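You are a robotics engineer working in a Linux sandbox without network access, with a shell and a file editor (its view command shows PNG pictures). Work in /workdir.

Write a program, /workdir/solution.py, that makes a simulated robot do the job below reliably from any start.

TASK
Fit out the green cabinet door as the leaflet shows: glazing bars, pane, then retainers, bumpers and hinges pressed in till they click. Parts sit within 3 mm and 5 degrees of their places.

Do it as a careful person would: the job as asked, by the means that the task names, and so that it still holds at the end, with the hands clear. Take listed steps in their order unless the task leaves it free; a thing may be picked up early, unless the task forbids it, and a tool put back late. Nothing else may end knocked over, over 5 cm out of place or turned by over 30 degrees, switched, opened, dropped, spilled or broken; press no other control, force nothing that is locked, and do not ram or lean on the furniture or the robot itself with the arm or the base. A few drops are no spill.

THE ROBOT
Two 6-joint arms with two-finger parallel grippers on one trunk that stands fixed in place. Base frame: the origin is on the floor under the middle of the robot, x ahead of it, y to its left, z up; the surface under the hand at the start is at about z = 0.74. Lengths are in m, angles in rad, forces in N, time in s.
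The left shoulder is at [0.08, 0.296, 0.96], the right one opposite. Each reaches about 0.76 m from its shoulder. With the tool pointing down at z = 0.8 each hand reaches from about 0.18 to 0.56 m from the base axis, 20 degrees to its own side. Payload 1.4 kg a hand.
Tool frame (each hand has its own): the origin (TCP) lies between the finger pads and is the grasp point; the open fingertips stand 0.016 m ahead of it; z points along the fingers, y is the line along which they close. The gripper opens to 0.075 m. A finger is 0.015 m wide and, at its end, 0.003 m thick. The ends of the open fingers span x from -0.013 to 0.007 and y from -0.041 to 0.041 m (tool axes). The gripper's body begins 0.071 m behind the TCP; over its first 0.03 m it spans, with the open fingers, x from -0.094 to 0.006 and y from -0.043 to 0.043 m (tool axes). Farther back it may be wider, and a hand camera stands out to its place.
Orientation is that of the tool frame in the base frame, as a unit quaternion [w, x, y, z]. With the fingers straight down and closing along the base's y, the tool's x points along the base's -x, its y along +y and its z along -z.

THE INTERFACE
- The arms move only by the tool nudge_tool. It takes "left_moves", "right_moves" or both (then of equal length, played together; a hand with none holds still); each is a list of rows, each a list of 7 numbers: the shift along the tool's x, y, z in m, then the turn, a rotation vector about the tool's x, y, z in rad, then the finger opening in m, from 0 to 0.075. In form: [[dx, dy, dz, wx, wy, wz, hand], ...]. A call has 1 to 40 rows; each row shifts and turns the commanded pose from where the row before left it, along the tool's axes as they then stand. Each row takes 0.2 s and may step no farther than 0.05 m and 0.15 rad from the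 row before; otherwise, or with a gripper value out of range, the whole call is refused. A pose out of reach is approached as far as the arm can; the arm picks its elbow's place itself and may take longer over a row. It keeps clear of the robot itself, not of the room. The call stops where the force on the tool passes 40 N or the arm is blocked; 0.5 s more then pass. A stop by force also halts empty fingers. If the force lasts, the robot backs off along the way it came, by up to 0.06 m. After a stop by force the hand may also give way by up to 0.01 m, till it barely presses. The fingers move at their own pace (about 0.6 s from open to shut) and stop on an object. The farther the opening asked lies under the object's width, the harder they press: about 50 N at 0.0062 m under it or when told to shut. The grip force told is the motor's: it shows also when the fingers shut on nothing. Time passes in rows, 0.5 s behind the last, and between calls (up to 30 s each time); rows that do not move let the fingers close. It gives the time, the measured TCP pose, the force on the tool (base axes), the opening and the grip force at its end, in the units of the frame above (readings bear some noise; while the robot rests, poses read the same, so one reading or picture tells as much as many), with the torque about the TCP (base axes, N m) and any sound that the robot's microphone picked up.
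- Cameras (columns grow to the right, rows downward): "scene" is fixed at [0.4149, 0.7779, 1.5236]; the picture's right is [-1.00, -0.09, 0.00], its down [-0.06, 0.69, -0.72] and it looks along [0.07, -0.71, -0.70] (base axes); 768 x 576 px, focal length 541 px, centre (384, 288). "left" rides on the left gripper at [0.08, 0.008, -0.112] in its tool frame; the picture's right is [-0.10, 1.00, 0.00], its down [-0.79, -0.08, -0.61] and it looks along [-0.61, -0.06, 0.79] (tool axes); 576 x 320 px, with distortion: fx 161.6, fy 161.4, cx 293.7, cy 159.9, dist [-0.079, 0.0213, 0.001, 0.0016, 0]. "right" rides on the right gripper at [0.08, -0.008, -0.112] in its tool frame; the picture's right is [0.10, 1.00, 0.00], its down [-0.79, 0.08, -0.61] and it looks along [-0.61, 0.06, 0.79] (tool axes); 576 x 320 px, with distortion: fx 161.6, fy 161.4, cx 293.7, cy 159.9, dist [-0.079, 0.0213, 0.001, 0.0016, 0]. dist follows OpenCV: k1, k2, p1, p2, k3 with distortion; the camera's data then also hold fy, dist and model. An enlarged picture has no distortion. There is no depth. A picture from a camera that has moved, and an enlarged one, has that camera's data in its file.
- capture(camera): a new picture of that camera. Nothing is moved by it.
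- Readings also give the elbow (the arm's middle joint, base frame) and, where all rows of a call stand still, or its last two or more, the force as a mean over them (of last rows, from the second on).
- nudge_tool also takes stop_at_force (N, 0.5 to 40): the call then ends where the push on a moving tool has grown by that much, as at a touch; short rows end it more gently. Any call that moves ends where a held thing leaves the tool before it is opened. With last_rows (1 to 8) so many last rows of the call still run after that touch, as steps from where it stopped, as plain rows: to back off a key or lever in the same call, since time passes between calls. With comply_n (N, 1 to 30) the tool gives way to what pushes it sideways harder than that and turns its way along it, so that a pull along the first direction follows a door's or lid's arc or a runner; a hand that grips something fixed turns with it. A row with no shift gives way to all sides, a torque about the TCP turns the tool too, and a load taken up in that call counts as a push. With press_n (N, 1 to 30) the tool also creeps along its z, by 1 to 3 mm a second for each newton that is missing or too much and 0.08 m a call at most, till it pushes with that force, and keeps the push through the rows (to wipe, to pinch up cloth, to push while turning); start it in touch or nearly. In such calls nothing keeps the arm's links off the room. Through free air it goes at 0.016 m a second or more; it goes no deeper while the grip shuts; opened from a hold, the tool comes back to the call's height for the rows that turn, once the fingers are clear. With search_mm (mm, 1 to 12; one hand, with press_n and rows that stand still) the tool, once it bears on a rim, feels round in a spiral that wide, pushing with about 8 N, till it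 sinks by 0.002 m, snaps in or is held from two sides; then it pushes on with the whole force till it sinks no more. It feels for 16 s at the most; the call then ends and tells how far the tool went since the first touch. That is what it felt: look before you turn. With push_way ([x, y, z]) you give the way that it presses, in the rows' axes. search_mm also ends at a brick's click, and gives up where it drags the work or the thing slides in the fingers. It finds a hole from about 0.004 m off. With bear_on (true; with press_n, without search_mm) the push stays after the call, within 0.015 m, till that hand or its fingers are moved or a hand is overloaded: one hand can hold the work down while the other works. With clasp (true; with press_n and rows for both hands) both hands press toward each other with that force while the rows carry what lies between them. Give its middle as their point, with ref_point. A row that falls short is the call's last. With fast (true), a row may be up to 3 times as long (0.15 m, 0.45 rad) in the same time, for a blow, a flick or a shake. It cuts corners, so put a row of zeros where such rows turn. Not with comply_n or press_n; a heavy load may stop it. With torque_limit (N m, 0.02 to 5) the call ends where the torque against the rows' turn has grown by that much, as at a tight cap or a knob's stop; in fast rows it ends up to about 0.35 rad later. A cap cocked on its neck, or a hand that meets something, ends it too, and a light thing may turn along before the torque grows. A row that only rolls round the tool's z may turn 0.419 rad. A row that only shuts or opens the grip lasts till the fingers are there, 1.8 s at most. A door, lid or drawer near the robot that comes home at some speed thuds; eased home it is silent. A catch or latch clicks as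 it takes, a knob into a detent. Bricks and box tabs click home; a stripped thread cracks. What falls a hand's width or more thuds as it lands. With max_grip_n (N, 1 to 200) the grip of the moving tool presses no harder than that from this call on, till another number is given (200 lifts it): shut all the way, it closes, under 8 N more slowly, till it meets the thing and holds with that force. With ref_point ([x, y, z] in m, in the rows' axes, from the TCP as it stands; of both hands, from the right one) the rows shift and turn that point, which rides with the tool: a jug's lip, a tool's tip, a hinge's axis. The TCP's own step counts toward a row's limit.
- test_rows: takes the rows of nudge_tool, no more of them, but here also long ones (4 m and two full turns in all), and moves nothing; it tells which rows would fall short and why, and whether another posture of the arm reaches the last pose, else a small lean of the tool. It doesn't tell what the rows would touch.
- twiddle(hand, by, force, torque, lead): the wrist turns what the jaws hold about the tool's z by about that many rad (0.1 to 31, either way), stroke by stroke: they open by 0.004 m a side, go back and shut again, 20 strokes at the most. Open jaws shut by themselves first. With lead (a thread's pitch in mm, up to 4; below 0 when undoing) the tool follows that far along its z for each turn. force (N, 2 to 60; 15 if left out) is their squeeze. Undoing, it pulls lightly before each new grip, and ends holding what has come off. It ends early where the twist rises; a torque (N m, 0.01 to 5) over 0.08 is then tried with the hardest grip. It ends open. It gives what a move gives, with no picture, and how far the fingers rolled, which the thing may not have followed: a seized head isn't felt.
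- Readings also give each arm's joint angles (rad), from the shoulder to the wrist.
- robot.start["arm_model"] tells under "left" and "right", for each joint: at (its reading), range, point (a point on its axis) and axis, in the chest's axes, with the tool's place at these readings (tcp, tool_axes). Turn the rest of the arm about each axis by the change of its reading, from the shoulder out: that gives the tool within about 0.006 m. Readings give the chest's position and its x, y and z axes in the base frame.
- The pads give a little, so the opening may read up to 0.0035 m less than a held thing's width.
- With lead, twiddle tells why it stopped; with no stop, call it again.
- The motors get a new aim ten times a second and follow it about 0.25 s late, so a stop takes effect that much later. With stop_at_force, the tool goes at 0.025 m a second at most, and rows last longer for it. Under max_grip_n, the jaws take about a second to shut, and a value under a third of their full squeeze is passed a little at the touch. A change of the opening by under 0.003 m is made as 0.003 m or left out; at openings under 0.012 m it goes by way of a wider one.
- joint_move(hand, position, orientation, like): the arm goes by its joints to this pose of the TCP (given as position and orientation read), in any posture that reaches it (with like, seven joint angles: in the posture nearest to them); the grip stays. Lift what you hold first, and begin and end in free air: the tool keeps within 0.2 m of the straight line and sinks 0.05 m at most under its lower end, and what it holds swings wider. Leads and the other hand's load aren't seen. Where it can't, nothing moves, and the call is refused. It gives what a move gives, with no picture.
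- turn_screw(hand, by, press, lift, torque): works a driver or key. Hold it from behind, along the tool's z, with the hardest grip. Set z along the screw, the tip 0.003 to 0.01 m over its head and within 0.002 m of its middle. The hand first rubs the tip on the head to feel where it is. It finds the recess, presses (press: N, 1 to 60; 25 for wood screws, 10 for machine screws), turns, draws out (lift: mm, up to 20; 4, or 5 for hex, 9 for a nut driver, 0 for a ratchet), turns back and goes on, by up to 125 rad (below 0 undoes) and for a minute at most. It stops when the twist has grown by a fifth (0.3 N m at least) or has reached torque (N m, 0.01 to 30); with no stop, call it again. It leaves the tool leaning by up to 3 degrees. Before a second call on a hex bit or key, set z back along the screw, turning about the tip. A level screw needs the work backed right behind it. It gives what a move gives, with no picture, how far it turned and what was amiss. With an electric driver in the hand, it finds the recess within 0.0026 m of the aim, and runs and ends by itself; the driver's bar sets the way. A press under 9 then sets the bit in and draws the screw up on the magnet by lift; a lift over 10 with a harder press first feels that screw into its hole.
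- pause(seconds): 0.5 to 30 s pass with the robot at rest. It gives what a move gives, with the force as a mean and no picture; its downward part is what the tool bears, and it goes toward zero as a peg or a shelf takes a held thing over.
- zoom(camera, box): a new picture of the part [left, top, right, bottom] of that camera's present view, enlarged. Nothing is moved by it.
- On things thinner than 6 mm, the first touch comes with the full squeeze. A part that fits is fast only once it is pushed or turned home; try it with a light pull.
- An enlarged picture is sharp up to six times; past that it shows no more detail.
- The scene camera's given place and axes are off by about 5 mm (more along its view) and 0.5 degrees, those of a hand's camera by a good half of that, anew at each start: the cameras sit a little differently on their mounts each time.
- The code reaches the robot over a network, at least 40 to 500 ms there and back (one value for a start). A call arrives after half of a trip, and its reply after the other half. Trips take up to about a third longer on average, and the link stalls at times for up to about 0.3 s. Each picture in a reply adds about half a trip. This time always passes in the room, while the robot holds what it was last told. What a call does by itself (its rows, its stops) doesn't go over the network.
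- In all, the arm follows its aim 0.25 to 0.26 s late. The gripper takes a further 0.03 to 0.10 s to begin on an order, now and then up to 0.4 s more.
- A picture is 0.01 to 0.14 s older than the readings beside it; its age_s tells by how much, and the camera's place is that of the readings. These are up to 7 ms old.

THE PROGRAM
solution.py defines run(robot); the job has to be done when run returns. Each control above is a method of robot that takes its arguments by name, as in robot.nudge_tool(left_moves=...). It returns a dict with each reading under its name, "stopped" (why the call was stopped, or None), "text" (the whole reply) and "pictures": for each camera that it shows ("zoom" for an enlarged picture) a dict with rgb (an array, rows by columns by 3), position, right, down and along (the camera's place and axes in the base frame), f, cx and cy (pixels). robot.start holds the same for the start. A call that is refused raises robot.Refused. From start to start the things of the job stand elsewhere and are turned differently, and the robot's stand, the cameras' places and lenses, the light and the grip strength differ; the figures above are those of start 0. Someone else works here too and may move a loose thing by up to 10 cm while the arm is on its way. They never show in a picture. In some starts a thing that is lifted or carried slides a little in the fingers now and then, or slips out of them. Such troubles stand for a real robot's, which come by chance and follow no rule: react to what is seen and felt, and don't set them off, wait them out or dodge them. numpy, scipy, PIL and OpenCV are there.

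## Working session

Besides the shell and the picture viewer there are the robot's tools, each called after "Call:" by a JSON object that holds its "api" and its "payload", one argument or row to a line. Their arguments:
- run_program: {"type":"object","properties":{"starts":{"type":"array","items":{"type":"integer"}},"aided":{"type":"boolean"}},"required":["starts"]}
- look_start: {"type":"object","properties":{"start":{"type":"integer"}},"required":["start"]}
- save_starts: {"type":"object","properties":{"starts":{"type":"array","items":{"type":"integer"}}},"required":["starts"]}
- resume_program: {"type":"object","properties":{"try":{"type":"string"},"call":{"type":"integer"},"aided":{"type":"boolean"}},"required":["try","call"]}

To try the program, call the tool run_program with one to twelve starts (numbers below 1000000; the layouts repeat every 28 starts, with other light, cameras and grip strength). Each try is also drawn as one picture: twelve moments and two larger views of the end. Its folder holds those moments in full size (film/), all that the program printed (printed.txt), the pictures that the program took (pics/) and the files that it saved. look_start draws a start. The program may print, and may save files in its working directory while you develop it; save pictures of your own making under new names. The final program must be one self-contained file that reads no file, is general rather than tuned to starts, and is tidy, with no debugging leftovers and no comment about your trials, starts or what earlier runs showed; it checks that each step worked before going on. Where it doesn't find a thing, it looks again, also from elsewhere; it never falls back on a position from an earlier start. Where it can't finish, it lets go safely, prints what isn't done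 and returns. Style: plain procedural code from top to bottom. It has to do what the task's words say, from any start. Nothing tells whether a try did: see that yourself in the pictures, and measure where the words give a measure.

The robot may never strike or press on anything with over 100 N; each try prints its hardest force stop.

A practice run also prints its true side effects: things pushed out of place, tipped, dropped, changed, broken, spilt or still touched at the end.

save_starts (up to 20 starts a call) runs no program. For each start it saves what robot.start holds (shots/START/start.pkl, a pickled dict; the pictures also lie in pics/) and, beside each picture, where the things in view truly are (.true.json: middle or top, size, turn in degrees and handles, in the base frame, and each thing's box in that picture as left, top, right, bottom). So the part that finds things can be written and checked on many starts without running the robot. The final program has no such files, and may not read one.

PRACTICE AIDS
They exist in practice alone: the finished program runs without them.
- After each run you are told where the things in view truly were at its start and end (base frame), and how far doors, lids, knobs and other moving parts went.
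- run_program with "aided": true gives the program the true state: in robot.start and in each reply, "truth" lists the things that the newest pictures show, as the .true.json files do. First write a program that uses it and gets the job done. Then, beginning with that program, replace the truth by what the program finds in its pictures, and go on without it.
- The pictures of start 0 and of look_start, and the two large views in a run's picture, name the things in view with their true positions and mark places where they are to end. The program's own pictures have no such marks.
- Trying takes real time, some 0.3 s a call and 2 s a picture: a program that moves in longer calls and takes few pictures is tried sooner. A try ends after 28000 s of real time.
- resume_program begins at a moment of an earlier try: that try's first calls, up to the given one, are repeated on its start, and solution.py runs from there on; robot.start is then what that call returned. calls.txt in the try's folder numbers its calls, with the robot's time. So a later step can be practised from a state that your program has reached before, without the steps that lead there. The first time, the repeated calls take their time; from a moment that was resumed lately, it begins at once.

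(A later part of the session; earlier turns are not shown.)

```bash
cd /workdir; cat src/a_math.py src/b_shapes.py src/c_arm.py
```

```text
import cv2
import numpy as np
from scipy.spatial import ConvexHull
from scipy.spatial.transform import Rotation

MM = 1e-3
UP = np.array([0.0, 0.0, 1.0])


# ---------------------------------------------------------------- poses

def unit(vector):
    return vector / (np.linalg.norm(vector) + 1e-12)


def rot(vector):
    return cv2.Rodrigues(np.array(vector, float))[0]


def rotvec(R):
    return Rotation.from_matrix(R).as_rotvec()


def pose(R, p):
    T = np.eye(4)
    T[:3, :3], T[:3, 3] = R, p
    return T


def flat(x, y, z, yaw=0.0):
    return pose(rot([0, 0, yaw]), [x, y, z])


def inv(T):
    return pose(T[:3, :3].T, -T[:3, :3].T @ T[:3, 3])


def apply(T, points):
    return np.asarray(points) @ T[:3, :3].T + T[:3, 3]


def raised(T, height):
    return flat(0, 0, height) @ T


def yaw_of(T):
    return np.arctan2(T[1, 0], T[0, 0])


def lean_of(T):
    return np.arccos(np.clip(T[2, 2], -1, 1))


def moved(T, step):
    """T after a shift and a turn along its own axes."""
    return T @ pose(rot(step[3:]), step[:3])


def tipped(T, pivot, shift, turn):
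    """T after a turn about one of its points and a shift."""
    return T @ pose(rot(turn), pivot + shift) @ flat(*-pivot)


def between(A, B):
    """The step, along A's axes, that takes A to B."""
    D = inv(A) @ B
    return np.r_[D[:3, 3], rotvec(D[:3, :3])]


def shifted(T, step):
    """T after a shift and a turn along the base's axes."""
    return pose(rot(step[3:]) @ T[:3, :3], T[:3, 3] + step[:3])


def gap(A, B):
    """The step, along the base's axes, that takes A to B."""
    return np.r_[B[:3, 3] - A[:3, 3], rotvec(B[:3, :3] @ A[:3, :3].T)]


def spread_about(point, spreads):
    """The covariance of a step whose turn is about a point other than the origin."""
    lever = np.eye(6)
    lever[:3, 3:] = np.cross(point, np.eye(3)).T
    return lever @ np.diag(np.square(spreads)) @ lever.T


def from_axes(axes, position):
    U, _, V = np.linalg.svd(np.array(axes, float).T)
    return pose(U @ V, position)


class Trouble(Exception):
    """A step did not work."""


# ---------------------------------------------------------------- shapes, in mm

WOOD, GREEN, DARK, HOLE, WHITE, GREY, METAL, BLUE, GLASS, HAND, VAGUE = range(11)
# How each surface looks beside the table top: the coolness of its hue, its log brightness and their spreads.
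LOOKS = np.array([[0, -0.1, 0.15, 0.35], [1.25, -0.6, 0.3, 0.45], [0.9, -1.4, 0.6, 0.45], [0.1, -0.6, 0.3, 0.6],
                  [0.75, 0.15, 0.2, 0.45], [1.0, -0.5, 0.2, 0.4], [0.85, 0.2, 0.2, 0.4], [2.4, -0.5, 0.5, 0.5],
                  [0.6, -0.1, 0.25, 0.4]])
SIDE_LOOK = {GREEN: DARK}


def box(x, y, z, look):
    low, high = np.sort(np.array([x, y, z], float) * MM).T
    corners = np.array([[a, b, c] for a in (low[0], high[0]) for b in (low[1], high[1]) for c in (low[2], high[2])])
    lines = [(corners[i], corners[i | k]) for i in range(8) for k in (1, 2, 4) if not i & k]
    planes = np.c_[np.r_[np.eye(3), -np.eye(3)], np.r_[-high, low]]
    return dict(planes=planes, lines=lines, corners=corners, look=look)


def cylinder(x, y, radius, z, look):
    solid = box((x - radius, x + radius), (y - radius, y + radius), z, look)
    return dict(solid, planes=solid['planes'][[2, 5]], lines=[], round=np.array([x, y, radius, *z]) * MM)


def hull(points, look):
    points = np.array(points, float) * MM
    return dict(planes=np.unique(ConvexHull(points).equations.round(7), axis=0), lines=[], corners=points, look=look)


def gripper_shape(opening):
    shape = [box((-100, 10), (-52, 52), (-200, -62), HAND)]
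    for s in (1, -1):
        cuts = [[(x, s * (opening / MM / 2 + y), z) for x in xs for y in ys] for z, xs, ys in
                ((17, (-4, 7.8), (-0.6, 3.5)), (-8, (-20, 8), (-0.6, 8.5)), (-66, (-92, 9), (-0.6, 35)))]
        shape += [hull(cuts[0] + cuts[1], HAND), hull(cuts[1] + cuts[2], HAND)]
    return shape


# The door's frame is the frame of all places: its origin lies on the table under the door's middle,
# x points to the hinge side and y along the door.
TOP, LEDGE, NOTCH = 22, 17, 5
SHORT_BARS = [-41, 41]
RETAINER_HOLES = [(0, -137), (87, 0), (0, 137), (-87, 0)]
BUMPER_HOLES = [(-105, -155), (-105, 155)]
CUPS = [(107.4, -110), (107.4, 110)]


def door_shape():
    shape = []
    for s in (1, -1):
        shape += [box((s * 80, s * 130), (-180, 180), (0.8, TOP), GREEN), box((-130, 130), (s * 130, s * 180), (0.8, TOP), GREEN),
                  box((s * 72, s * 80), (-130, 130), (0.8, NOTCH), GREEN), box((-80, 80), (s * 122, s * 130), (0.8, NOTCH), GREEN)]
        shape += [box((s * 72, s * 80), y, (0.8, LEDGE), GREEN) for y in ((-130, -48.6), (-33.4, 33.4), (48.6, 130))]
        shape += [box(x, (s * 122, s * 130), (0.8, LEDGE), GREEN) for x in ((-80, -7.6), (7.6, 80))]
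        shape += [box((s * 90, s * 145), (t * 140, t * 195), (0, 14), VAGUE) for t in (1, -1)]
    face = (TOP, TOP + 0.01)
    shape += [cylinder(x, y, 3.25, face, HOLE) for x, y in RETAINER_HOLES + BUMPER_HOLES]
    for x, y in CUPS:
        shape += [cylinder(x, y, 17.55, face, HOLE)] + [cylinder(x - 9.5, y + d, 4.05, face, HOLE) for d in (24.5, -24.5)]
    return shape


DOOR = door_shape()
BAR = (-6.85, 6.85)  # what shows of a bar's width between its bevels
LONG_BAR = [box((-128, 128), BAR, (0, 6), GREEN)] + [
    box(x, BAR, (1.5, 12), GREEN) for x in ((-129.5, -48.6), (-33.4, 33.4), (48.6, 129.5))]
SHORT_BAR = [box((-79.5, 79.5), BAR, (6, 12), GREEN)] + [
    box((s * 7.6, s * x), BAR, (z, 12), GREEN) for s in (1, -1) for x, z in ((78, 0), (79.5, 1.5))]
PANE = [box((-129, 129), (-79, 79), (0, 4), GLASS), box((-24, 24), (-30, 30), (4.3, 4.31), BLUE),
        box((-24, 24), (-1.5, 1.5), (4, 34), BLUE)]
RETAINER = [cylinder(0, 0, r, z, WHITE) for r, z in (
    (2.1, (0, 10)), (3, (0.9, 10)), (12.4, (10, 12.7)), (7, (10, 23.6)), (6.2, (10, 24.8)))]
BUMPER = [cylinder(0, 0, r, z, GREY) for r, z in ((2.4, (0.6, 11)), (3, (2, 11)), (8, (10.8, 20)), (7.3, (10.8, 21.2)))]
HINGE = [cylinder(0, 0, 17.2, (0, 12), VAGUE), box((-18.9, 2.1), (-32.4, 32.4), (12, 13.5), METAL),
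         cylinder(0, 0, 18.2, (12, 13.5), METAL), box((-5, 8), (-6, 6), (13, 26), VAGUE),
         box((-2, 12), (-8, 8), (24, 79.5), VAGUE)] + [cylinder(-9.5, y, 3.8, (1.6, 12), WHITE) for y in (24.5, -24.5)]
BLOCK_TOP = [cylinder(0, 0, 22, (0, 9.9), WOOD)]


# ---------------------------------------------------------------- the arms

JOINTS = [0, 1, 3, 4, 5, 6]
DEAD_BAND = np.array([4.5, 14.5, 9.5, 10.5, 9.5, 8.5]) * 1e-3 # rad that an aim leads its joint before friction gives
BACKLASH = np.array([3.3, 0, 0, 0, 1.3, 1.3]) * 1e-3      # rad, each way
STIFFNESS = np.array([80.0, 80, 80, 10, 10, 10])          # N m a rad
OPEN = 0.075
TABLE = 0.74
BENT = 0.66                                               # rad of elbow to plan for: a straight arm trips the force stop
FINGERTIP = np.array([6, 0, 15.5]) * MM                 # the fingers' lowest corner when the tool leans
# What the readings get wrong: the base's pose, joint offsets, joint scales, sag and the tool's place.
ERROR_SPREAD = np.r_[0.05, 0.05, 0.008, 0.003, 0.003, 0.15, np.full(6, 0.05), np.full(6, 0.008),
                     0.01, 0.015, 0.01, 0.005, np.full(3, 0.002)]


def make_hand(robot, name):
    model = robot.start['arm_model'][name]
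    chest = np.array(robot.start['chest position'])
    axes = np.array(model['axis'])[JOINTS]
    home = from_axes(model['tool_axes'], model['tcp'] + chest)
    at = np.array(model['at'])[JOINTS]
    lens = robot.start['pictures'][name]
    hand = dict(robot=robot, name=name, side=1 if name == 'left' else -1, at=at, home=home, lens=lens,
                limits=np.array(model['range'])[JOINTS], points=np.array(model['point'])[JOINTS] + chest,
                axes=axes / np.linalg.norm(axes, axis=1)[:, None],
                mount=inv(home) @ from_axes([lens['right'], lens['down'], lens['along']], lens['position']),
                aim=at, aim_pose=home, q=at, slack=np.zeros(6), grip=OPEN, clicked=False, gain=np.ones(3),
                base=flat(0, 0, -TABLE), errors=np.zeros(len(ERROR_SPREAD)), sightings=[], fix=np.zeros(6),
                held=None, adrift=False, mishaps=0)
    take_reading(hand, robot.start)
    return hand


def chain(hand, q):
    """The tool's pose in the base frame, and a point on each joint's axis with that axis."""
    T, points, axes = np.eye(4), [], []
    for point, axis, angle in zip(hand['points'], hand['axes'], q - hand['at']):
        points.append(apply(T, point))
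        axes.append(T[:3, :3] @ axis)
        R = rot(axis * angle)
        T = T @ pose(R, point - R @ point)
    return T @ hand['home'], np.array(points), np.array(axes)


def jacobian(hand, q, point=(0, 0, 0), frame=np.eye(4)):
    T, points, axes = chain(hand, q)
    return np.vstack([frame[:3, :3] @ np.cross(axes, apply(T, point) - points).T, frame[:3, :3] @ axes.T])


def true_angles(hand, q, errors):
    T, points, axes = chain(hand, q)
    lever = np.cross(apply(T, [-0.044, 0, -0.12]) - points, -UP)
    load = (lever * axes).sum(1)[1:5] / [0.3, 0.3, 0.12, 0.12]
    return q + errors[6:12] + errors[12:18] * (q - hand['at']) + np.r_[0, errors[18:22] * load, 0]


def modelled(hand, q, errors):
    """Where the tool is in the door's frame when its links stand at the read angles q."""
    base = moved(hand['base'], errors[:6])
    return base @ chain(hand, true_angles(hand, q, errors))[0] @ flat(*errors[22:])


def tool_at(hand, q):
    return shifted(modelled(hand, q, hand['errors']), hand['fix'])


def links(hand):
    return hand['q'] + hand['slack']


def tool(hand):
    return tool_at(hand, links(hand))


def camera(hand):
    return tool(hand) @ hand['mount']


def true_jacobian(hand, q, point=(0, 0, 0)):
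    return jacobian(hand, true_angles(hand, q, hand['errors']), point, moved(hand['base'], hand['errors'][:6]))


def calibrate(hand):
    """Fit the arm's errors to all poses in which its camera has seen the door."""
    weight = 1 / np.array([0.001, 0.001, 0.001, 0.004, 0.004, 0.004])

    def misses(errors):
        seen = [gap(modelled(hand, q, errors), T) * weight for q, T in hand['sightings']]
        return np.concatenate(seen + [errors / ERROR_SPREAD])

    for _ in range(2):
        errors = hand['errors']
        miss = misses(errors)
        J = np.array([misses(errors + step) - miss for step in np.eye(len(errors)) * 1e-5]).T / 1e-5
        hand['errors'] = errors - np.linalg.lstsq(J, miss, rcond=None)[0]


def solve(hand, goal, q=None, elbow=0.47):
    """The read angles that put the tool at the goal, or None if the arm cannot get there."""
    q = (hand['q'] if q is None else q).copy()
    low, high = hand['limits'][:, 0] + 0.04, hand['limits'][:, 1] - 0.01
    low[2] = elbow
    for _ in range(40):
        miss = gap(tool_at(hand, q), goal)
        if np.abs(miss).max() < 2e-5:
            return q
        J = true_jacobian(hand, q)
        step = np.linalg.solve(J.T @ J + 1e-5 * np.eye(6), J.T @ miss)
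        q = np.clip(q + step * min(1, 0.4 / np.abs(step).max()), low, high)
    return None


def leaning(point, yaw, tilt):
    """The tool with its fingertips at a point, facing along yaw and leaning back from upright by tilt."""
    R = rot([0, 0, yaw]) @ rot([0, -tilt, 0]) @ np.diag([-1.0, 1, -1])
    return pose(R, point - R @ FINGERTIP)


def from_base(hand, x, y, z, yaw, tilt):
    """A tool pose given in the robot's base frame, with y and yaw (degrees) to the hand's own side."""
    base = moved(hand['base'], hand['errors'][:6])
    return base @ leaning(np.array([x, hand['side'] * y, z]), hand['side'] * np.radians(yaw), np.radians(tilt))


def foot_of(hand):
    return apply(moved(hand['base'], hand['errors'][:6]), hand['points'][0])[:2]


def outward(hand, point):
    """The yaw of the line from the arm's foot to a point."""
    x, y = point[:2] - foot_of(hand)
    return np.arctan2(y, x)


def listen(hand, reply):
    hand['clicked'] |= 'snap' in reply['text'] or 'click' in reply['text']


def take_reading(hand, reply):
    """Merge the read angles and the finer read position into one set of joint angles."""
    name = hand['name']
    q = np.array(reply[name + '_joint angles'])[JOINTS]
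    read = pose(Rotation.from_quat(np.roll(reply[name + '_orientation'], -1)).as_matrix(), reply[name + '_position'])
    weight = np.array([6, 6, 6, 0.8, 0.8, 0.8])
    J = jacobian(hand, q) * weight[:, None]
    q = q + np.linalg.solve(J.T @ J + np.eye(6), J.T @ (gap(chain(hand, q)[0], read) * weight))
    hand['slack'] = np.clip(hand['slack'] - (q - hand['q']), -BACKLASH, BACKLASH)
    listen(hand, reply)
    hand.update(q=q, width=reply[name + '_grip_width'], force=np.array(reply[name + '_wrist_force']))
    note_reply(hand, reply)  #D


def play(hand, aims, fast=False):
    """Send the motors through these joint aims. False if the robot stopped or fell short on the way."""
    rows = []
    for aim in aims:
        start = hand['aim_pose']
        way = gap(start, chain(hand, aim)[0])
        count = int(max(np.linalg.norm(way[:3]) / 0.045, np.linalg.norm(way[3:]) / 0.14) / (3 if fast else 1)) + 1
        for k in range(1, count + 1):
            following = shifted(start, way * k / count)
            rows.append([*between(hand['aim_pose'], following).tolist(), float(hand['grip'])])
            hand['aim_pose'] = following
        hand['aim'] = aim
    for first in range(0, len(rows), 40):
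        reply = hand['robot'].nudge_tool(**{hand['name'] + '_moves': rows[first:first + 40]}, fast=fast)
        take_reading(hand, reply)
        if reply['stopped'] or 'out of reach' in reply['text']:
            hand.update(aim=hand['q'], aim_pose=chain(hand, hand['q'])[0], adrift=True)
            if 'left the tool' in reply['text']:
                hand['held'] = None
                raise Trouble('a part slipped out of the %s hand' % hand['name'])
            return False
    return True


def reach(hand, goal, q=None):
    q = solve(hand, goal, q)
    if q is None:
        raise Trouble('a pose is out of reach')
    return q


def has_room(hand, goals):
    """Whether the arm keeps clear of the robot's own body through these poses."""
    path = [solve(hand, goal, hand['at']) for goal in goals]
    if any(q is None for q in path):
        return False
    poses = [hand['aim_pose']] + [chain(hand, q)[0] for q in path]
    rows = [[*between(A, B).tolist(), float(hand['grip'])] for A, B in zip(poses, poses[1:])]
    DBG['calls'] += 1  #D
    return 'body' not in hand['robot'].test_rows(**{hand['name'] + '_moves': rows})['text']


def follow(hand, path, load=0.0):
    """Run through joint angles, leading each joint by its friction and by the load it is to bear."""
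    aims, lead, previous = [], hand['aim'] - hand['q'], links(hand)
    for q in path:
        moving = np.abs(q - previous) > 0.0003
        lead = np.where(moving, np.sign(q - previous) * (DEAD_BAND + BACKLASH), np.clip(lead, -0.6 * DEAD_BAND, 0.6 * DEAD_BAND))
        aims.append(q + lead - np.where(moving, 0, hand['slack']) + load)
        previous = q
    if not play(hand, aims):
        raise Trouble('the %s arm was stopped' % hand['name'])


def load_for(hand, point, force, torque=(0, 0, 0)):
    """How far the aims must lead the soft joints for a point of the tool to push with this force."""
    return true_jacobian(hand, hand['q'], point).T @ np.r_[force, torque] / STIFFNESS


def eased(count):
    return (1 - np.cos(np.pi * np.arange(1, count + 1) / count)) / 2


def reset_aim(hand, q):
    """Stops and changes of grip can shift the motors' aim, so give it anew, at angles where the arm stands freely."""
    T = chain(hand, q)[0]
    reply = hand['robot'].joint_move(hand=hand['name'], position=T[:3, 3].tolist(), like=np.insert(q, 2, 0).tolist(),
                                     orientation=np.roll(Rotation.from_matrix(T[:3, :3]).as_quat(), 1).tolist())
    take_reading(hand, reply)
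    aim = hand['q'] if reply['stopped'] else q
    hand.update(aim=aim, aim_pose=chain(hand, aim)[0], adrift=bool(reply['stopped']))


def travel(hand, goal):
    """Go to a far pose by the joints."""
    if hand['adrift']:
        reset_aim(hand, hand['q'])
    hand['fix'] = np.zeros(6)
    start, end = links(hand), reach(hand, goal)
    count = int(max(np.abs(end - start).max() / 0.075, np.linalg.norm(gap(tool(hand), goal)[:3]) / 0.025)) + 2
    follow(hand, [start + (end - start) * k for k in eased(count)])
    log('  travel lead', (hand['aim'] - hand['q']) * 1e3) if (np.abs(hand['aim'] - hand['q']) > 2.5 * DEAD_BAND).any() else None  #D


def glide(hand, goal, step=0.012):
    """Go to a near pose in a straight line."""
    start, path = tool(hand), [links(hand)]
    way = gap(start, goal)
    for k in eased(int(max(np.linalg.norm(way[:3]) / step, np.linalg.norm(way[3:]) / 0.06)) + 2):
        path.append(reach(hand, shifted(start, way * k), path[-1]))
    follow(hand, path[1:])
    return path[-1]


def hover(hand, goal):
    """Glide down through free air, and take what the joints then lack as an error in the motors' aim."""
    if tool(hand)[2, 3] < goal[2, 3] + 0.01:
        glide(hand, raised(goal, 0.02))
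    lack = glide(hand, goal) - links(hand)
    drift = np.sign(lack) * np.clip(np.abs(lack) - 0.004, 0, 0.03)
    log('  hover', lack * 1e3) if np.abs(lack).max() > 0.01 else None  #D
    if drift.any():
        hand.update(aim=hand['aim'] - drift, aim_pose=chain(hand, hand['aim'] - drift)[0], adrift=True)


def drawn_in(hand, goal):
    """The goal, brought toward the robot as far as the arm's reach demands."""
    back = -flat(0, 0, 0, outward(hand, goal[:3, 3]))[:3, 0]
    for distance in (0, 0.01, 0.025, 0.05, 0.08):
        nearer = flat(*distance * back) @ goal
        if solve(hand, nearer, elbow=BENT) is not None:
            return nearer
    raise Trouble('a pose is out of reach')


def rise(hand, height):
    glide(hand, drawn_in(hand, raised(tool(hand), height)), height / 4)


def fine_angles(hand, goal, point):
    """Angles that put a point of the tool where the goal has it, leaving the two coarsest joints as they stand."""
    q, coarse, fine = reach(hand, goal), [0, 2], [1, 3, 4, 5]
    J = true_jacobian(hand, q, point) * np.array([1, 1, 1, 0.03, 0.03, 0.1])[:, None]
    change = np.zeros(6)
    change[coarse] = (links(hand) - q)[coarse]
    change[fine] = np.linalg.lstsq(J[:, fine], -J @ change, rcond=None)[0]
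    return q + change


def come_down(hand, goal, point, above, below):
    """Line the tool up over the goal and lower it steadily. Friction allows no small steps, so all have a run-up."""
    if np.linalg.norm(gap(tool(hand), raised(goal, above))[:2]) > 0.003:
        glide(hand, raised(goal, above))
    for _ in range(3):
        q = fine_angles(hand, goal, point)
        off = np.abs(q - links(hand)) > np.array([np.inf] * 4 + [0.002, 0.003])
        if off.any():
            back = np.where(off, q - DEAD_BAND - 0.02, hand['q'])
            play(hand, [back, back, np.where(off, q + DEAD_BAND + BACKLASH, hand['q'])])
    high, low = (np.r_[fine_angles(hand, raised(goal, height), point)[:4], links(hand)[4:]] for height in (above + 0.004, -below))
    count = int((above + below) / 0.002) + 3
    follow(hand, [high] + [high + (low - high) * k / count for k in range(count + 1)])


def set_grip(hand, opening):
    hand.update(grip=opening, adrift=True)
    play(hand, [hand['q']])
```

```bash
cd /workdir; cat src/d_see.py src/e_look.py
```

```text
# ---------------------------------------------------------------- matching shapes to pictures

WOOD_RGB = np.array([175.0, 130.0, 78.0])


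def project(picture, points):
    return points[..., :2] / np.maximum(points[..., 2:], 1e-3) * picture['f'] + picture['centre']


def rays(picture, pixels):
    return np.c_[(pixels - picture['centre']) / picture['f'], np.ones(len(pixels))]


def appearance(rgb):
    level = np.log(rgb + 6)
    return np.stack([1 - (level[..., 0] - level[..., 2]) / 0.77, level[..., 1] - np.log(136)], -1)


def entry(solid, eye, directions):
    """How far along each ray it enters the convex solid."""
    planes = solid['planes']
    rate = planes[:, :3] @ directions.T
    rate[rate == 0] = 1e-12
    t = -(planes[:, :3] @ eye + planes[:, 3])[:, None] / rate
    near, far = np.where(rate < 0, t, 0).max(0), np.where(rate > 0, t, np.inf).min(0)
    if 'round' in solid:
        off = eye[:2] - solid['round'][:2]
        a, b = directions[:, 0] ** 2 + directions[:, 1] ** 2 + 1e-12, directions[:, :2] @ off
        root = np.sqrt(np.maximum(b * b - a * (off @ off - solid['round'][2] ** 2), 0))
        near, far = np.maximum(near, (-b - root) / a), np.minimum(far, (-b + root) / a)
    return np.where((near < far) & (near > 0), near, np.inf)


def cast(bodies, directions):
    """Depth and look of what each ray meets. A body is a shape and its pose before the camera."""
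    depth, look = np.full(len(directions), np.inf), np.full(len(directions), WOOD)
    for shape, T in bodies:
        eye, local = inv(T)[:3, 3], directions @ T[:3, :3]
        for solid in shape:
            t = entry(solid, eye, local)
            hit = np.flatnonzero(t < depth)
            on_top = eye[2] + t[hit] * local[hit, 2] > solid['corners'][-1, 2] - 2e-5
            if solid['look'] == GREEN:
                # A painted side that is seen at a glancing angle mirrors what lies behind it.
                face = (solid['planes'] @ np.c_[eye + t[hit, None] * local[hit], np.ones(len(hit))].T).argmax(0)
                shows = on_top | (np.abs(local[hit, face % 3]) > 0.1 * np.linalg.norm(local[hit], axis=1))
                hit, on_top = hit[shows], on_top[shows]
            look[hit] = np.where(on_top, solid['look'], SIDE_LOOK.get(solid['look'], solid['look']))
            depth[hit] = t[hit]
    return depth, look


def outline(shape, eye):
    """Points along all edges of a shape, and the edges' directions there."""
    points, tangents = [], []
    for solid in shape:
        lines = list(solid['lines'])
        if 'round' in solid:
            x, y, r, low, high = solid['round']
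            a = np.linspace(0, 2 * np.pi, int(2 * np.pi * r / (0.5 * MM)), endpoint=False)
            for z in (low, high):
                points.append(np.c_[x + r * np.cos(a), y + r * np.sin(a), np.full(len(a), z)])
                tangents.append(np.c_[-np.sin(a), np.cos(a), 0 * a])
            toward = np.arctan2(eye[1] - y, eye[0] - x)
            aside = np.arccos(min(1, r / np.hypot(eye[0] - x, eye[1] - y)))
            for b in (toward - aside, toward + aside):
                lines.append([np.array([x + r * np.cos(b), y + r * np.sin(b), z]) for z in (low, high)])
        for p, q in lines:
            count = int(np.linalg.norm(q - p) / (0.7 * MM)) + 1
            points.append(p + np.outer((np.arange(count) + 0.5) / count, q - p))
            tangents.append(np.tile((q - p) / np.linalg.norm(q - p), (count, 1)))
    return np.vstack(points), np.vstack(tangents)


def visible_edges(picture, shape, T, others):
    """The edge points that show in the picture: point, pixel, normal and the looks on both sides."""
    points, tangents = outline(shape, inv(T)[:3, 3])
    seen = apply(T, points)
    pixels = project(picture, seen)
    size = np.array(picture['rgb'].shape[1::-1])
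    keep = (seen[:, 2] > 0.02) & (pixels > 6).all(1) & (pixels < size - 7).all(1)
    points, seen, pixels = points[keep], seen[keep], pixels[keep]
    along = project(picture, seen + 1e-5 * tangents[keep] @ T[:3, :3].T) - pixels
    along /= np.linalg.norm(along, axis=1)[:, None] + 1e-12
    bodies = [(shape, T)] + others
    cells = np.c_[pixels // 4, seen[:, 2] // 0.003, np.arctan2(along[:, 1], along[:, 0]) % np.pi // 0.5]
    keep = np.unique(cells @ [1, 1e3, 1e6, 1e9], return_index=True)[1]
    keep = keep[cast(bodies, rays(picture, pixels[keep]))[0] > seen[keep, 2] - 0.7 * MM]
    points, pixels, normals = points[keep], pixels[keep], along[keep, ::-1] * [1, -1]
    look = cast(bodies, rays(picture, np.vstack([pixels + k * normals for k in (-2.5, -0.15, 0.15, 2.5)])))[1].reshape(4, -1)
    keep = (look[0] == look[1]) & (look[2] == look[3]) & (look[1] != look[2]) & (look < HAND).all(0)
    return points[keep], pixels[keep], normals[keep], look[1, keep], look[2, keep]


def find_edges(picture, pixels, normals, inner, outer, reach):
    """How far along its normal each edge really lies, and whether it was found at all."""
    s = np.arange(-reach - 3, reach + 3.01, 0.5)
    profile = 0
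    for k in (-1.2, 0, 1.2):
        at = ((pixels + k * normals[:, ::-1] * [1, -1])[:, None] + s[:, None] * normals[:, None]).astype(np.float32)
        profile = profile + cv2.remap(picture['rgb'], at[..., 0], at[..., 1], cv2.INTER_CUBIC, borderMode=cv2.BORDER_REPLICATE) / 3
    profile = np.maximum(profile, 0)
    looks = appearance(profile)
    before, after = looks[:, :-10], looks[:, 10:]
    inner, outer = LOOKS[inner][:, None], LOOKS[outer][:, None]
    wanted = (outer - inner)[..., :2]
    telling = wanted / (outer ** 2 + inner ** 2)[..., 2:]
    step = ((after - before) * telling).sum(2) / (wanted * telling).sum(2)
    unlike = (((after - outer[..., :2]) / outer[..., 2:]) ** 2 + ((before - inner[..., :2]) / inner[..., 2:]) ** 2).sum(2) / 6
    change = profile[:, 8:] - profile[:, :-8]
    slope = ((profile[:, 6:-2] + profile[:, 5:-3] - profile[:, 3:-5] - profile[:, 2:-6]) * change).sum(2)
    slope /= np.linalg.norm(change, axis=2) + 1
    middle = slope[:, 1:-1]
    peak = (middle >= slope[:, :-2]) & (middle > slope[:, 2:]) & (middle > 6) & (step > 0.25)
    score = peak * np.minimum(step, 1) * np.sqrt(np.abs(middle)) / (1 + unlike) / (1 + 0.5 * (s[5:-5] / reach) ** 2)
    i, j = np.arange(len(pixels)), score.argmax(1) + 1
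    a, b, c = slope[i, j - 1], slope[i, j], slope[i, j + 1]
    return s[j + 4] + 0.25 * (c - a) / np.maximum(2 * b - a - c, 1e-6), score.max(1) > 0


def match(pictures, shape, guess, spread, others, reaches, riders=(), start=None):
    """Fit a shape's pose before the camera to its edges in pictures taken from one place.

    spread is the guess's uncertainty along the shape's axes, others are bodies that stay put and riders
    bodies that move with it. Gives the pose, the share of edges that agree (of all, and of those that
    run in the worst direction), their count and a score.
    """
    T = guess if start is None else start
    prior = np.diag(1 / np.square(spread)) if np.ndim(spread) == 1 else np.linalg.inv(spread)
    for reach in reaches:
        found, expected = [np.zeros((0, 7))], np.zeros((2, 2))
        for picture in pictures:
            around = list(others) + [(rider, T @ place) for rider, place in riders]
            points, pixels, normals, inner, outer = visible_edges(picture, shape, T, around)
            if len(points):
                offset, ok = find_edges(picture, pixels, normals, inner, outer, reach)
                edges = pixels + offset[:, None] * normals
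                picture['dbg'][id(shape)] = (pixels, edges, ok)  #D
                slack = np.maximum(1, picture['f'] * 0.22 * MM / apply(T, points)[:, 2:])
                found.append(np.c_[points, rays(picture, edges)[:, :2], normals * picture['f'] / slack][ok])
                expected += normals.T @ normals
        points, edges, normals = np.split(np.vstack(found), [3, 5], axis=1)
        if len(points) < 6:
            return dict(pose=T, share=0.0, weakest=0.0, count=0, score=0.0)
        for scale in np.geomspace(reach, max(reach / 6, 0.6), 8):
            seen = apply(T, points)
            miss = ((edges - seen[:, :2] / seen[:, 2:]) * normals).sum(1)
            pull = np.c_[normals, -(normals * seen[:, :2]).sum(1) / seen[:, 2]] / seen[:, 2:] @ T[:3, :3]
            J = np.c_[pull, np.cross(points, pull)]
            weight = 1 / (1 + (miss / scale) ** 2) ** 2 / max(scale, 1.5) ** 2
            info = J.T @ (J * weight[:, None]) + prior
            T = moved(T, np.linalg.solve(info, J.T @ (weight * miss) + prior @ between(T, guess)))
    agreeing, away = normals[np.abs(miss) < 1.5], between(T, guess)
    agreeing /= np.linalg.norm(agreeing, axis=1)[:, None]
    count, share = len(agreeing), len(agreeing) / np.trace(expected)
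    weakest = np.linalg.eigvals(np.linalg.solve(expected + np.eye(2), agreeing.T @ agreeing)).real.min()
    score = count * np.sqrt(share) * np.exp(-0.07 * np.sqrt(away @ prior @ away))
    return dict(pose=T, share=share, weakest=weakest, count=count, score=score)


def best_of(fits):
    return max(fits, key=lambda fit: fit['score'])


def search(pictures, shape, fit, guess, spread, others, reaches, steps, riders=()):
    """Try to better a fit by matching anew from poses that lie some steps off it."""
    for step in steps:
        for sign in (1, -1):
            other = match(pictures, shape, guess, spread, others, reaches, riders, moved(fit['pose'], sign * np.array(step)))
            fit = best_of([fit, other])
    return fit


def surface_map(picture, kind):
    """1 where a pixel has the colour of that kind of surface."""
    rgb = cv2.GaussianBlur(picture['rgb'], (0, 0), 0.7)
    cool, bright = np.moveaxis(appearance(rgb), -1, 0)
    green = np.log((rgb[..., 1] + 6) / (rgb[..., 0] + 6))
    masks = {GREEN: (cool > 0.6) & (cool < 2) & (bright < -0.4) & (green > 0.1),
             BLUE: (cool > 1.9) & (rgb[..., 2] > 1.2 * rgb[..., 1]),
             WHITE: (cool > 0.55) & (cool < 1.3) & (bright > 0.05),
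             GREY: (cool > 0.7) & (cool < 1.6) & (bright > -0.9) & (bright < 0.2) & (green < 0.14),
             METAL: (cool > 0.5) & (cool < 1.4) & (bright > -0.5)}
    return masks[kind].astype(np.float32)


def candidates(picture, camera, shape, kind, level, yaws, hidden, cell, count):
    """Likely poses of a shape that stands on the table, from a top view of its colour at one level."""
    half = int(0.5 / cell)
    ground = (np.mgrid[-half:half + 1, -half:half + 1].T * cell).reshape(-1, 2)
    ahead = camera[:2, 2] / np.linalg.norm(camera[:2, 2])
    ground = ground + camera[:2, 3] + 0.2 * ahead
    pixels = project(picture, apply(inv(camera), np.c_[ground, np.full(len(ground), level)]))
    pixels = pixels.reshape(2 * half + 1, -1, 2).astype(np.float32)
    evidence = 2 * surface_map(picture, kind) - 1
    height, width = evidence.shape
    coarse = np.mgrid[1:width:4, 1:height:4].T
    covered = np.isfinite(cast(hidden, rays(picture, coarse.reshape(-1, 2)))[0]).reshape(coarse.shape[:2])
    evidence[cv2.resize(covered.astype(np.uint8), (width, height), interpolation=cv2.INTER_NEAREST) > 0] = 0
    top_view = cv2.remap(evidence, pixels[..., 0], pixels[..., 1], cv2.INTER_LINEAR)
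    solids = [s for s in shape if s['look'] == kind and s['corners'][-1, 2] > 0.005 * (kind != BLUE)]
    radius = int(max(np.linalg.norm(s['corners'][:, :2], axis=1).max() for s in solids) / cell) + 7
    grid = (np.mgrid[-radius:radius + 1, -radius:radius + 1].T * cell).reshape(-1, 2)
    best, best_yaw = np.full(top_view.shape, -1.0), np.zeros(top_view.shape)
    for yaw in yaws:
        local = np.c_[grid @ rot([0, 0, yaw])[:2, :2], np.full(len(grid), -1e3)]
        inside = np.isfinite(cast([(solids, flat(0, 0, -1e3))], local)[0]).reshape(2 * radius + 1, -1)
        distance = cv2.distanceTransform((~inside).astype(np.uint8), cv2.DIST_L2, 3)
        rim = (distance > 2) & (distance < 6)
        score = cv2.filter2D(top_view, -1, (inside / inside.sum() - rim / rim.sum()).astype(np.float32) / 2)
        best_yaw[score > best], best = yaw, np.maximum(best, score)
    found = []
    while len(found) < count and best.max() > 0.3:
        row, column = np.unravel_index(best.argmax(), best.shape)
        found.append((flat(*ground[row * (2 * half + 1) + column], 0, best_yaw[row, column]), best.max()))
        cv2.circle(best, (int(column), int(row)), 12, -1, -1)
    return found


# ---------------------------------------------------------------- looking

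def snap(hand, window):
    """An enlarged picture of a window of the hand's camera, balanced on the table's colour."""
    reply = hand['robot'].zoom(camera=hand['name'], box=[float(k) for k in window])
    listen(hand, reply)
    shot = reply['pictures']['zoom']
    sample = shot['rgb'][::4, ::4].reshape(-1, 3) + 1.0
    wood = sample[(sample[:, 0] > 1.5 * sample[:, 2]) & (sample[:, 0] > sample[:, 1]) & (sample[:, 0] > 70)]
    if len(wood) > 0.15 * len(sample):
        hand['gain'] = WOOD_RGB / np.median(wood, axis=0)
    picture = dict(rgb=(shot['rgb'] * hand['gain']).astype(np.float32), f=shot['f'],
                   centre=np.array([shot['cx'], shot['cy']]) - 0.5)
    note_picture(hand, picture, shot)  #D
    return picture


def whole_view(hand):
    height, width = hand['lens']['rgb'].shape[:2]
    return snap(hand, [0, 0, width, height])


def close_up(hand, points, margin):
    """A picture of just these points of the door's frame, with a margin in pixels."""
    lens = hand['lens']
    size = np.array(lens['rgb'].shape[1::-1])
    seen = apply(inv(camera(hand)), np.atleast_2d(points))
    seen[:, 2] = np.maximum(seen[:, 2], np.maximum(0.02, np.linalg.norm(seen[:, :2], axis=1) / 2.2))
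    K = np.array([[lens['f'], 0, lens['cx']], [0, lens['fy'], lens['cy']], [0, 0, 1]])
    pixels = cv2.projectPoints(seen, np.zeros(3), np.zeros(3), K, np.array(lens['dist'], float))[0][:, 0]
    low, high = np.clip(pixels.min(0) - margin, 0, size), np.clip(pixels.max(0) + margin, 0, size)
    half = size / 2 * np.clip(((high - low) / size).max(), 1 / 6, 1)
    middle = np.clip((low + high) / 2, half, size - half)
    return snap(hand, np.clip(np.r_[middle - half, middle + half], 0, np.r_[size, size]))


def own_bodies(hand):
    """The gripper and what it holds, as its camera sees them."""
    T = inv(hand['mount'])
    held = hand['held']
    return [(gripper_shape(hand['width']), T)] + ([(held['kind']['shape'], T @ held['pose'])] if held else [])


def sight_door(hand, fitted, pictures, spread=(0.003, 0.012), reaches=(9, 5, 3, 2), learn=False):
    """Correct the hand's idea of its pose by the door in these pictures."""
    view, others = camera(hand), own_bodies(hand)
    covariance = spread_about(view[:3, 3], np.repeat(spread, 3))
    fit = best_of(match(pictures, DOOR, inv(view), covariance, others, reaches[k:], fitted) for k in (0, 1))
    if fit['share'] < 0.8 and spread[0] > 0.01:
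        steps = np.eye(6)[:2] * 1.5 * spread[0]
        fit = search(pictures, DOOR, fit, inv(view), covariance, others, reaches[1:], steps, fitted)
    seen = inv(fit['pose']) @ inv(hand['mount'])
    log('  door', round(fit['share'], 2), fit['count'], gap(tool(hand), seen) * 1e3)  #D
    if fit['share'] < (0.68 if learn else 0.45) or fit['count'] < 80:
        return False
    if learn:
        hand['sightings'].append((links(hand), seen))
        calibrate(hand)
    hand['fix'] = gap(modelled(hand, links(hand), hand['errors']), seen)
    return True


def fingertip_pixels(pictures):
    """The two fingertips, which stay dark in all pictures while the room behind them changes."""
    first = pictures[0]
    brightest = 0
    for picture in pictures:
        shift = np.c_[np.eye(2), first['centre'] - picture['centre']]
        brightest = np.maximum(brightest, cv2.warpAffine(picture['rgb'][..., 0], shift, first['rgb'].shape[1::-1],
                                                         borderMode=cv2.BORDER_REPLICATE))
    brightest = cv2.GaussianBlur(brightest, (0, 0), 0.8)
    dark = brightest < (np.percentile(brightest, 4) + np.median(brightest)) / 2
    labels = cv2.connectedComponents(cv2.morphologyEx(dark.astype(np.uint8), cv2.MORPH_OPEN, np.ones((3, 3))))[1]
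    touching = np.bincount(labels[-3], minlength=3)
    tips = []
    for label in np.argsort(-touching[1:])[:2] + 1:
        rows, columns = np.nonzero(labels == label)
        if touching[label] < 20 or np.ptp(columns[rows < rows.min() + 12]) > 22:
            return None
        tips.append([columns[rows < rows.min() + 4].mean(), rows.min() - 0.5])
    return np.array(sorted(tips))


def place_camera(hand, pictures):
    """Find the camera's true place on the gripper from where it sees the open fingertips."""
    tips = fingertip_pixels(pictures)
    if tips is None:
        return False
    directions = rays(pictures[0], tips) @ hand['mount'][:3, :3].T
    across = [np.eye(3) - np.outer(d, d) / (d @ d) for d in directions]
    ends = [FINGERTIP + [0, s * (hand['width'] / 2 + 1.3 * MM), 0] for s in (-1, 1)]
    place = np.linalg.solve(sum(across), sum(A @ end for A, end in zip(across, ends)))
    log('mount', tips.ravel(), (place - hand['mount'][:3, 3]) @ hand['mount'][:3, :3] * 1e3, [round(float(np.linalg.norm(A @ (end - place))) * 1e3, 2) for A, end in zip(across, ends)])  #D
    if np.linalg.norm(place - hand['mount'][:3, 3]) > 0.04 or np.linalg.norm(across[0] @ (ends[0] - place)) > 0.001:
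        return False
    change = flat(*(hand['mount'][:3, 3] - place))
    hand['mount'] = pose(hand['mount'][:3, :3], place)
    hand['sightings'] = [(q, T @ change) for q, T in hand['sightings']]
    return True


def fit_door(hand, picture):
    """The best fit of the door anywhere in a picture, or None."""
    eye, others, spread, fits = camera(hand), own_bodies(hand), [0.04] * 3 + [0.12] * 3, []
    steps = np.diag([0.025, 0.025, 0.02, 0, 0, 0.15])[[1, 0, 5, 2, 1, 0]]
    for place, _ in candidates(picture, eye, DOOR, GREEN, TOP * MM, np.radians(range(0, 180, 12)), others, 0.005, 2):
        guess = inv(eye) @ place
        fits.append(match([picture], DOOR, guess, spread, others, (20, 12, 8, 5, 3, 2)))
    if not fits:
        return None
    fit = best_of(fits)
    fit = search([picture], DOOR, fit, fit['pose'], spread, others, (12, 8, 5, 3, 2), steps)
    fits = [match([picture], DOOR, fit['pose'] @ flat(0, 0, 0, turn), spread, others, (5, 3, 2)) for turn in (0, np.pi)]
    log('door fits', [(round(f['share'], 2), f['count']) for f in fits])  #D
    return best_of(fits)


def find_door(hand):
    """Look for the door from above and make its frame the hand's frame."""
    for view in ((0.40, 0.06, 1.0, -30, 12), (0.36, 0.10, 0.96, -20, 20), (0.42, 0.2, 1.0, -50, 20), (0.40, 0.3, 1.0, 0, 15)):
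        travel(hand, from_base(hand, *view))
        fit = fit_door(hand, whole_view(hand))
        if fit and fit['share'] > 0.72 and fit['count'] > 200:
            door = camera(hand) @ fit['pose']
            hand['base'] = inv(flat(door[0, 3], door[1, 3], 0, yaw_of(door))) @ hand['base']
            hand['sightings'].append((links(hand), inv(fit['pose']) @ inv(hand['mount'])))
            calibrate(hand)
            return
    raise Trouble('the door was not found')


def get_bearings(hand):
    """Find the door, then learn the arm's errors and its camera's place from several views of it."""
    def fingertips():
        x, y = hand['lens']['cx'], hand['lens']['cy']
        return snap(hand, [x - 90, y - 62, x + 90, y + 38])

    hand['grip'], fingers = OPEN, []
    for view in ((0.32, 0.42, 0.98, 10, 0), (0.34, 0.33, 0.94, 0, 0), (0.30, 0.22, 0.92, 0, 0)):
        travel(hand, from_base(hand, *view))
        fingers.append(fingertips())
    find_door(hand)
    views = ((0.40, 0.08, 0.88, -25, 12), (0.47, 0.06, 0.88, -75, 30), (0.43, 0.03, 0.86, 0, 33),
             (0.50, 0.02, 0.88, -35, 47), (0.40, 0.14, 0.92, -50, 35))
    placed = False
    for k, view in enumerate(views + views):
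        if k >= len(views) and placed and len(hand['sightings']) >= 4:
            break
        travel(hand, from_base(hand, *view))
        pictures = [whole_view(hand)]
        if sight_door(hand, [], pictures, (0.015, 0.05), (16, 10, 6, 3)):
            pictures.append(close_up(hand, [[x, y, 0.02] for x in (-0.02, 0.13) for y in (-0.12, 0.12)], 0))
            sight_door(hand, [], pictures, reaches=(4, 3, 2), learn=True)
        if not placed:
            fingers.append(fingertips())
            placed = place_camera(hand, fingers)
    if not placed or len(hand['sightings']) < 4:
        raise Trouble('the %s hand could not get its bearings' % hand['name'])
    calibrate(hand)
    log('errors', hand['errors'] * 1e3, 'door in base', inv(moved(hand['base'], hand['errors'][:6]))[:3, 3] * 1e3)  #D
    for q, T in hand['sightings']: log('  res', gap(modelled(hand, q, hand['errors']), T) * 1e3)  #D


def park(hand):
    goal = from_base(hand, 0.32, 0.42, 0.98, 25, 10)
    if np.linalg.norm(gap(tool(hand), goal)[:3]) > 0.03:
        travel(hand, goal)
```

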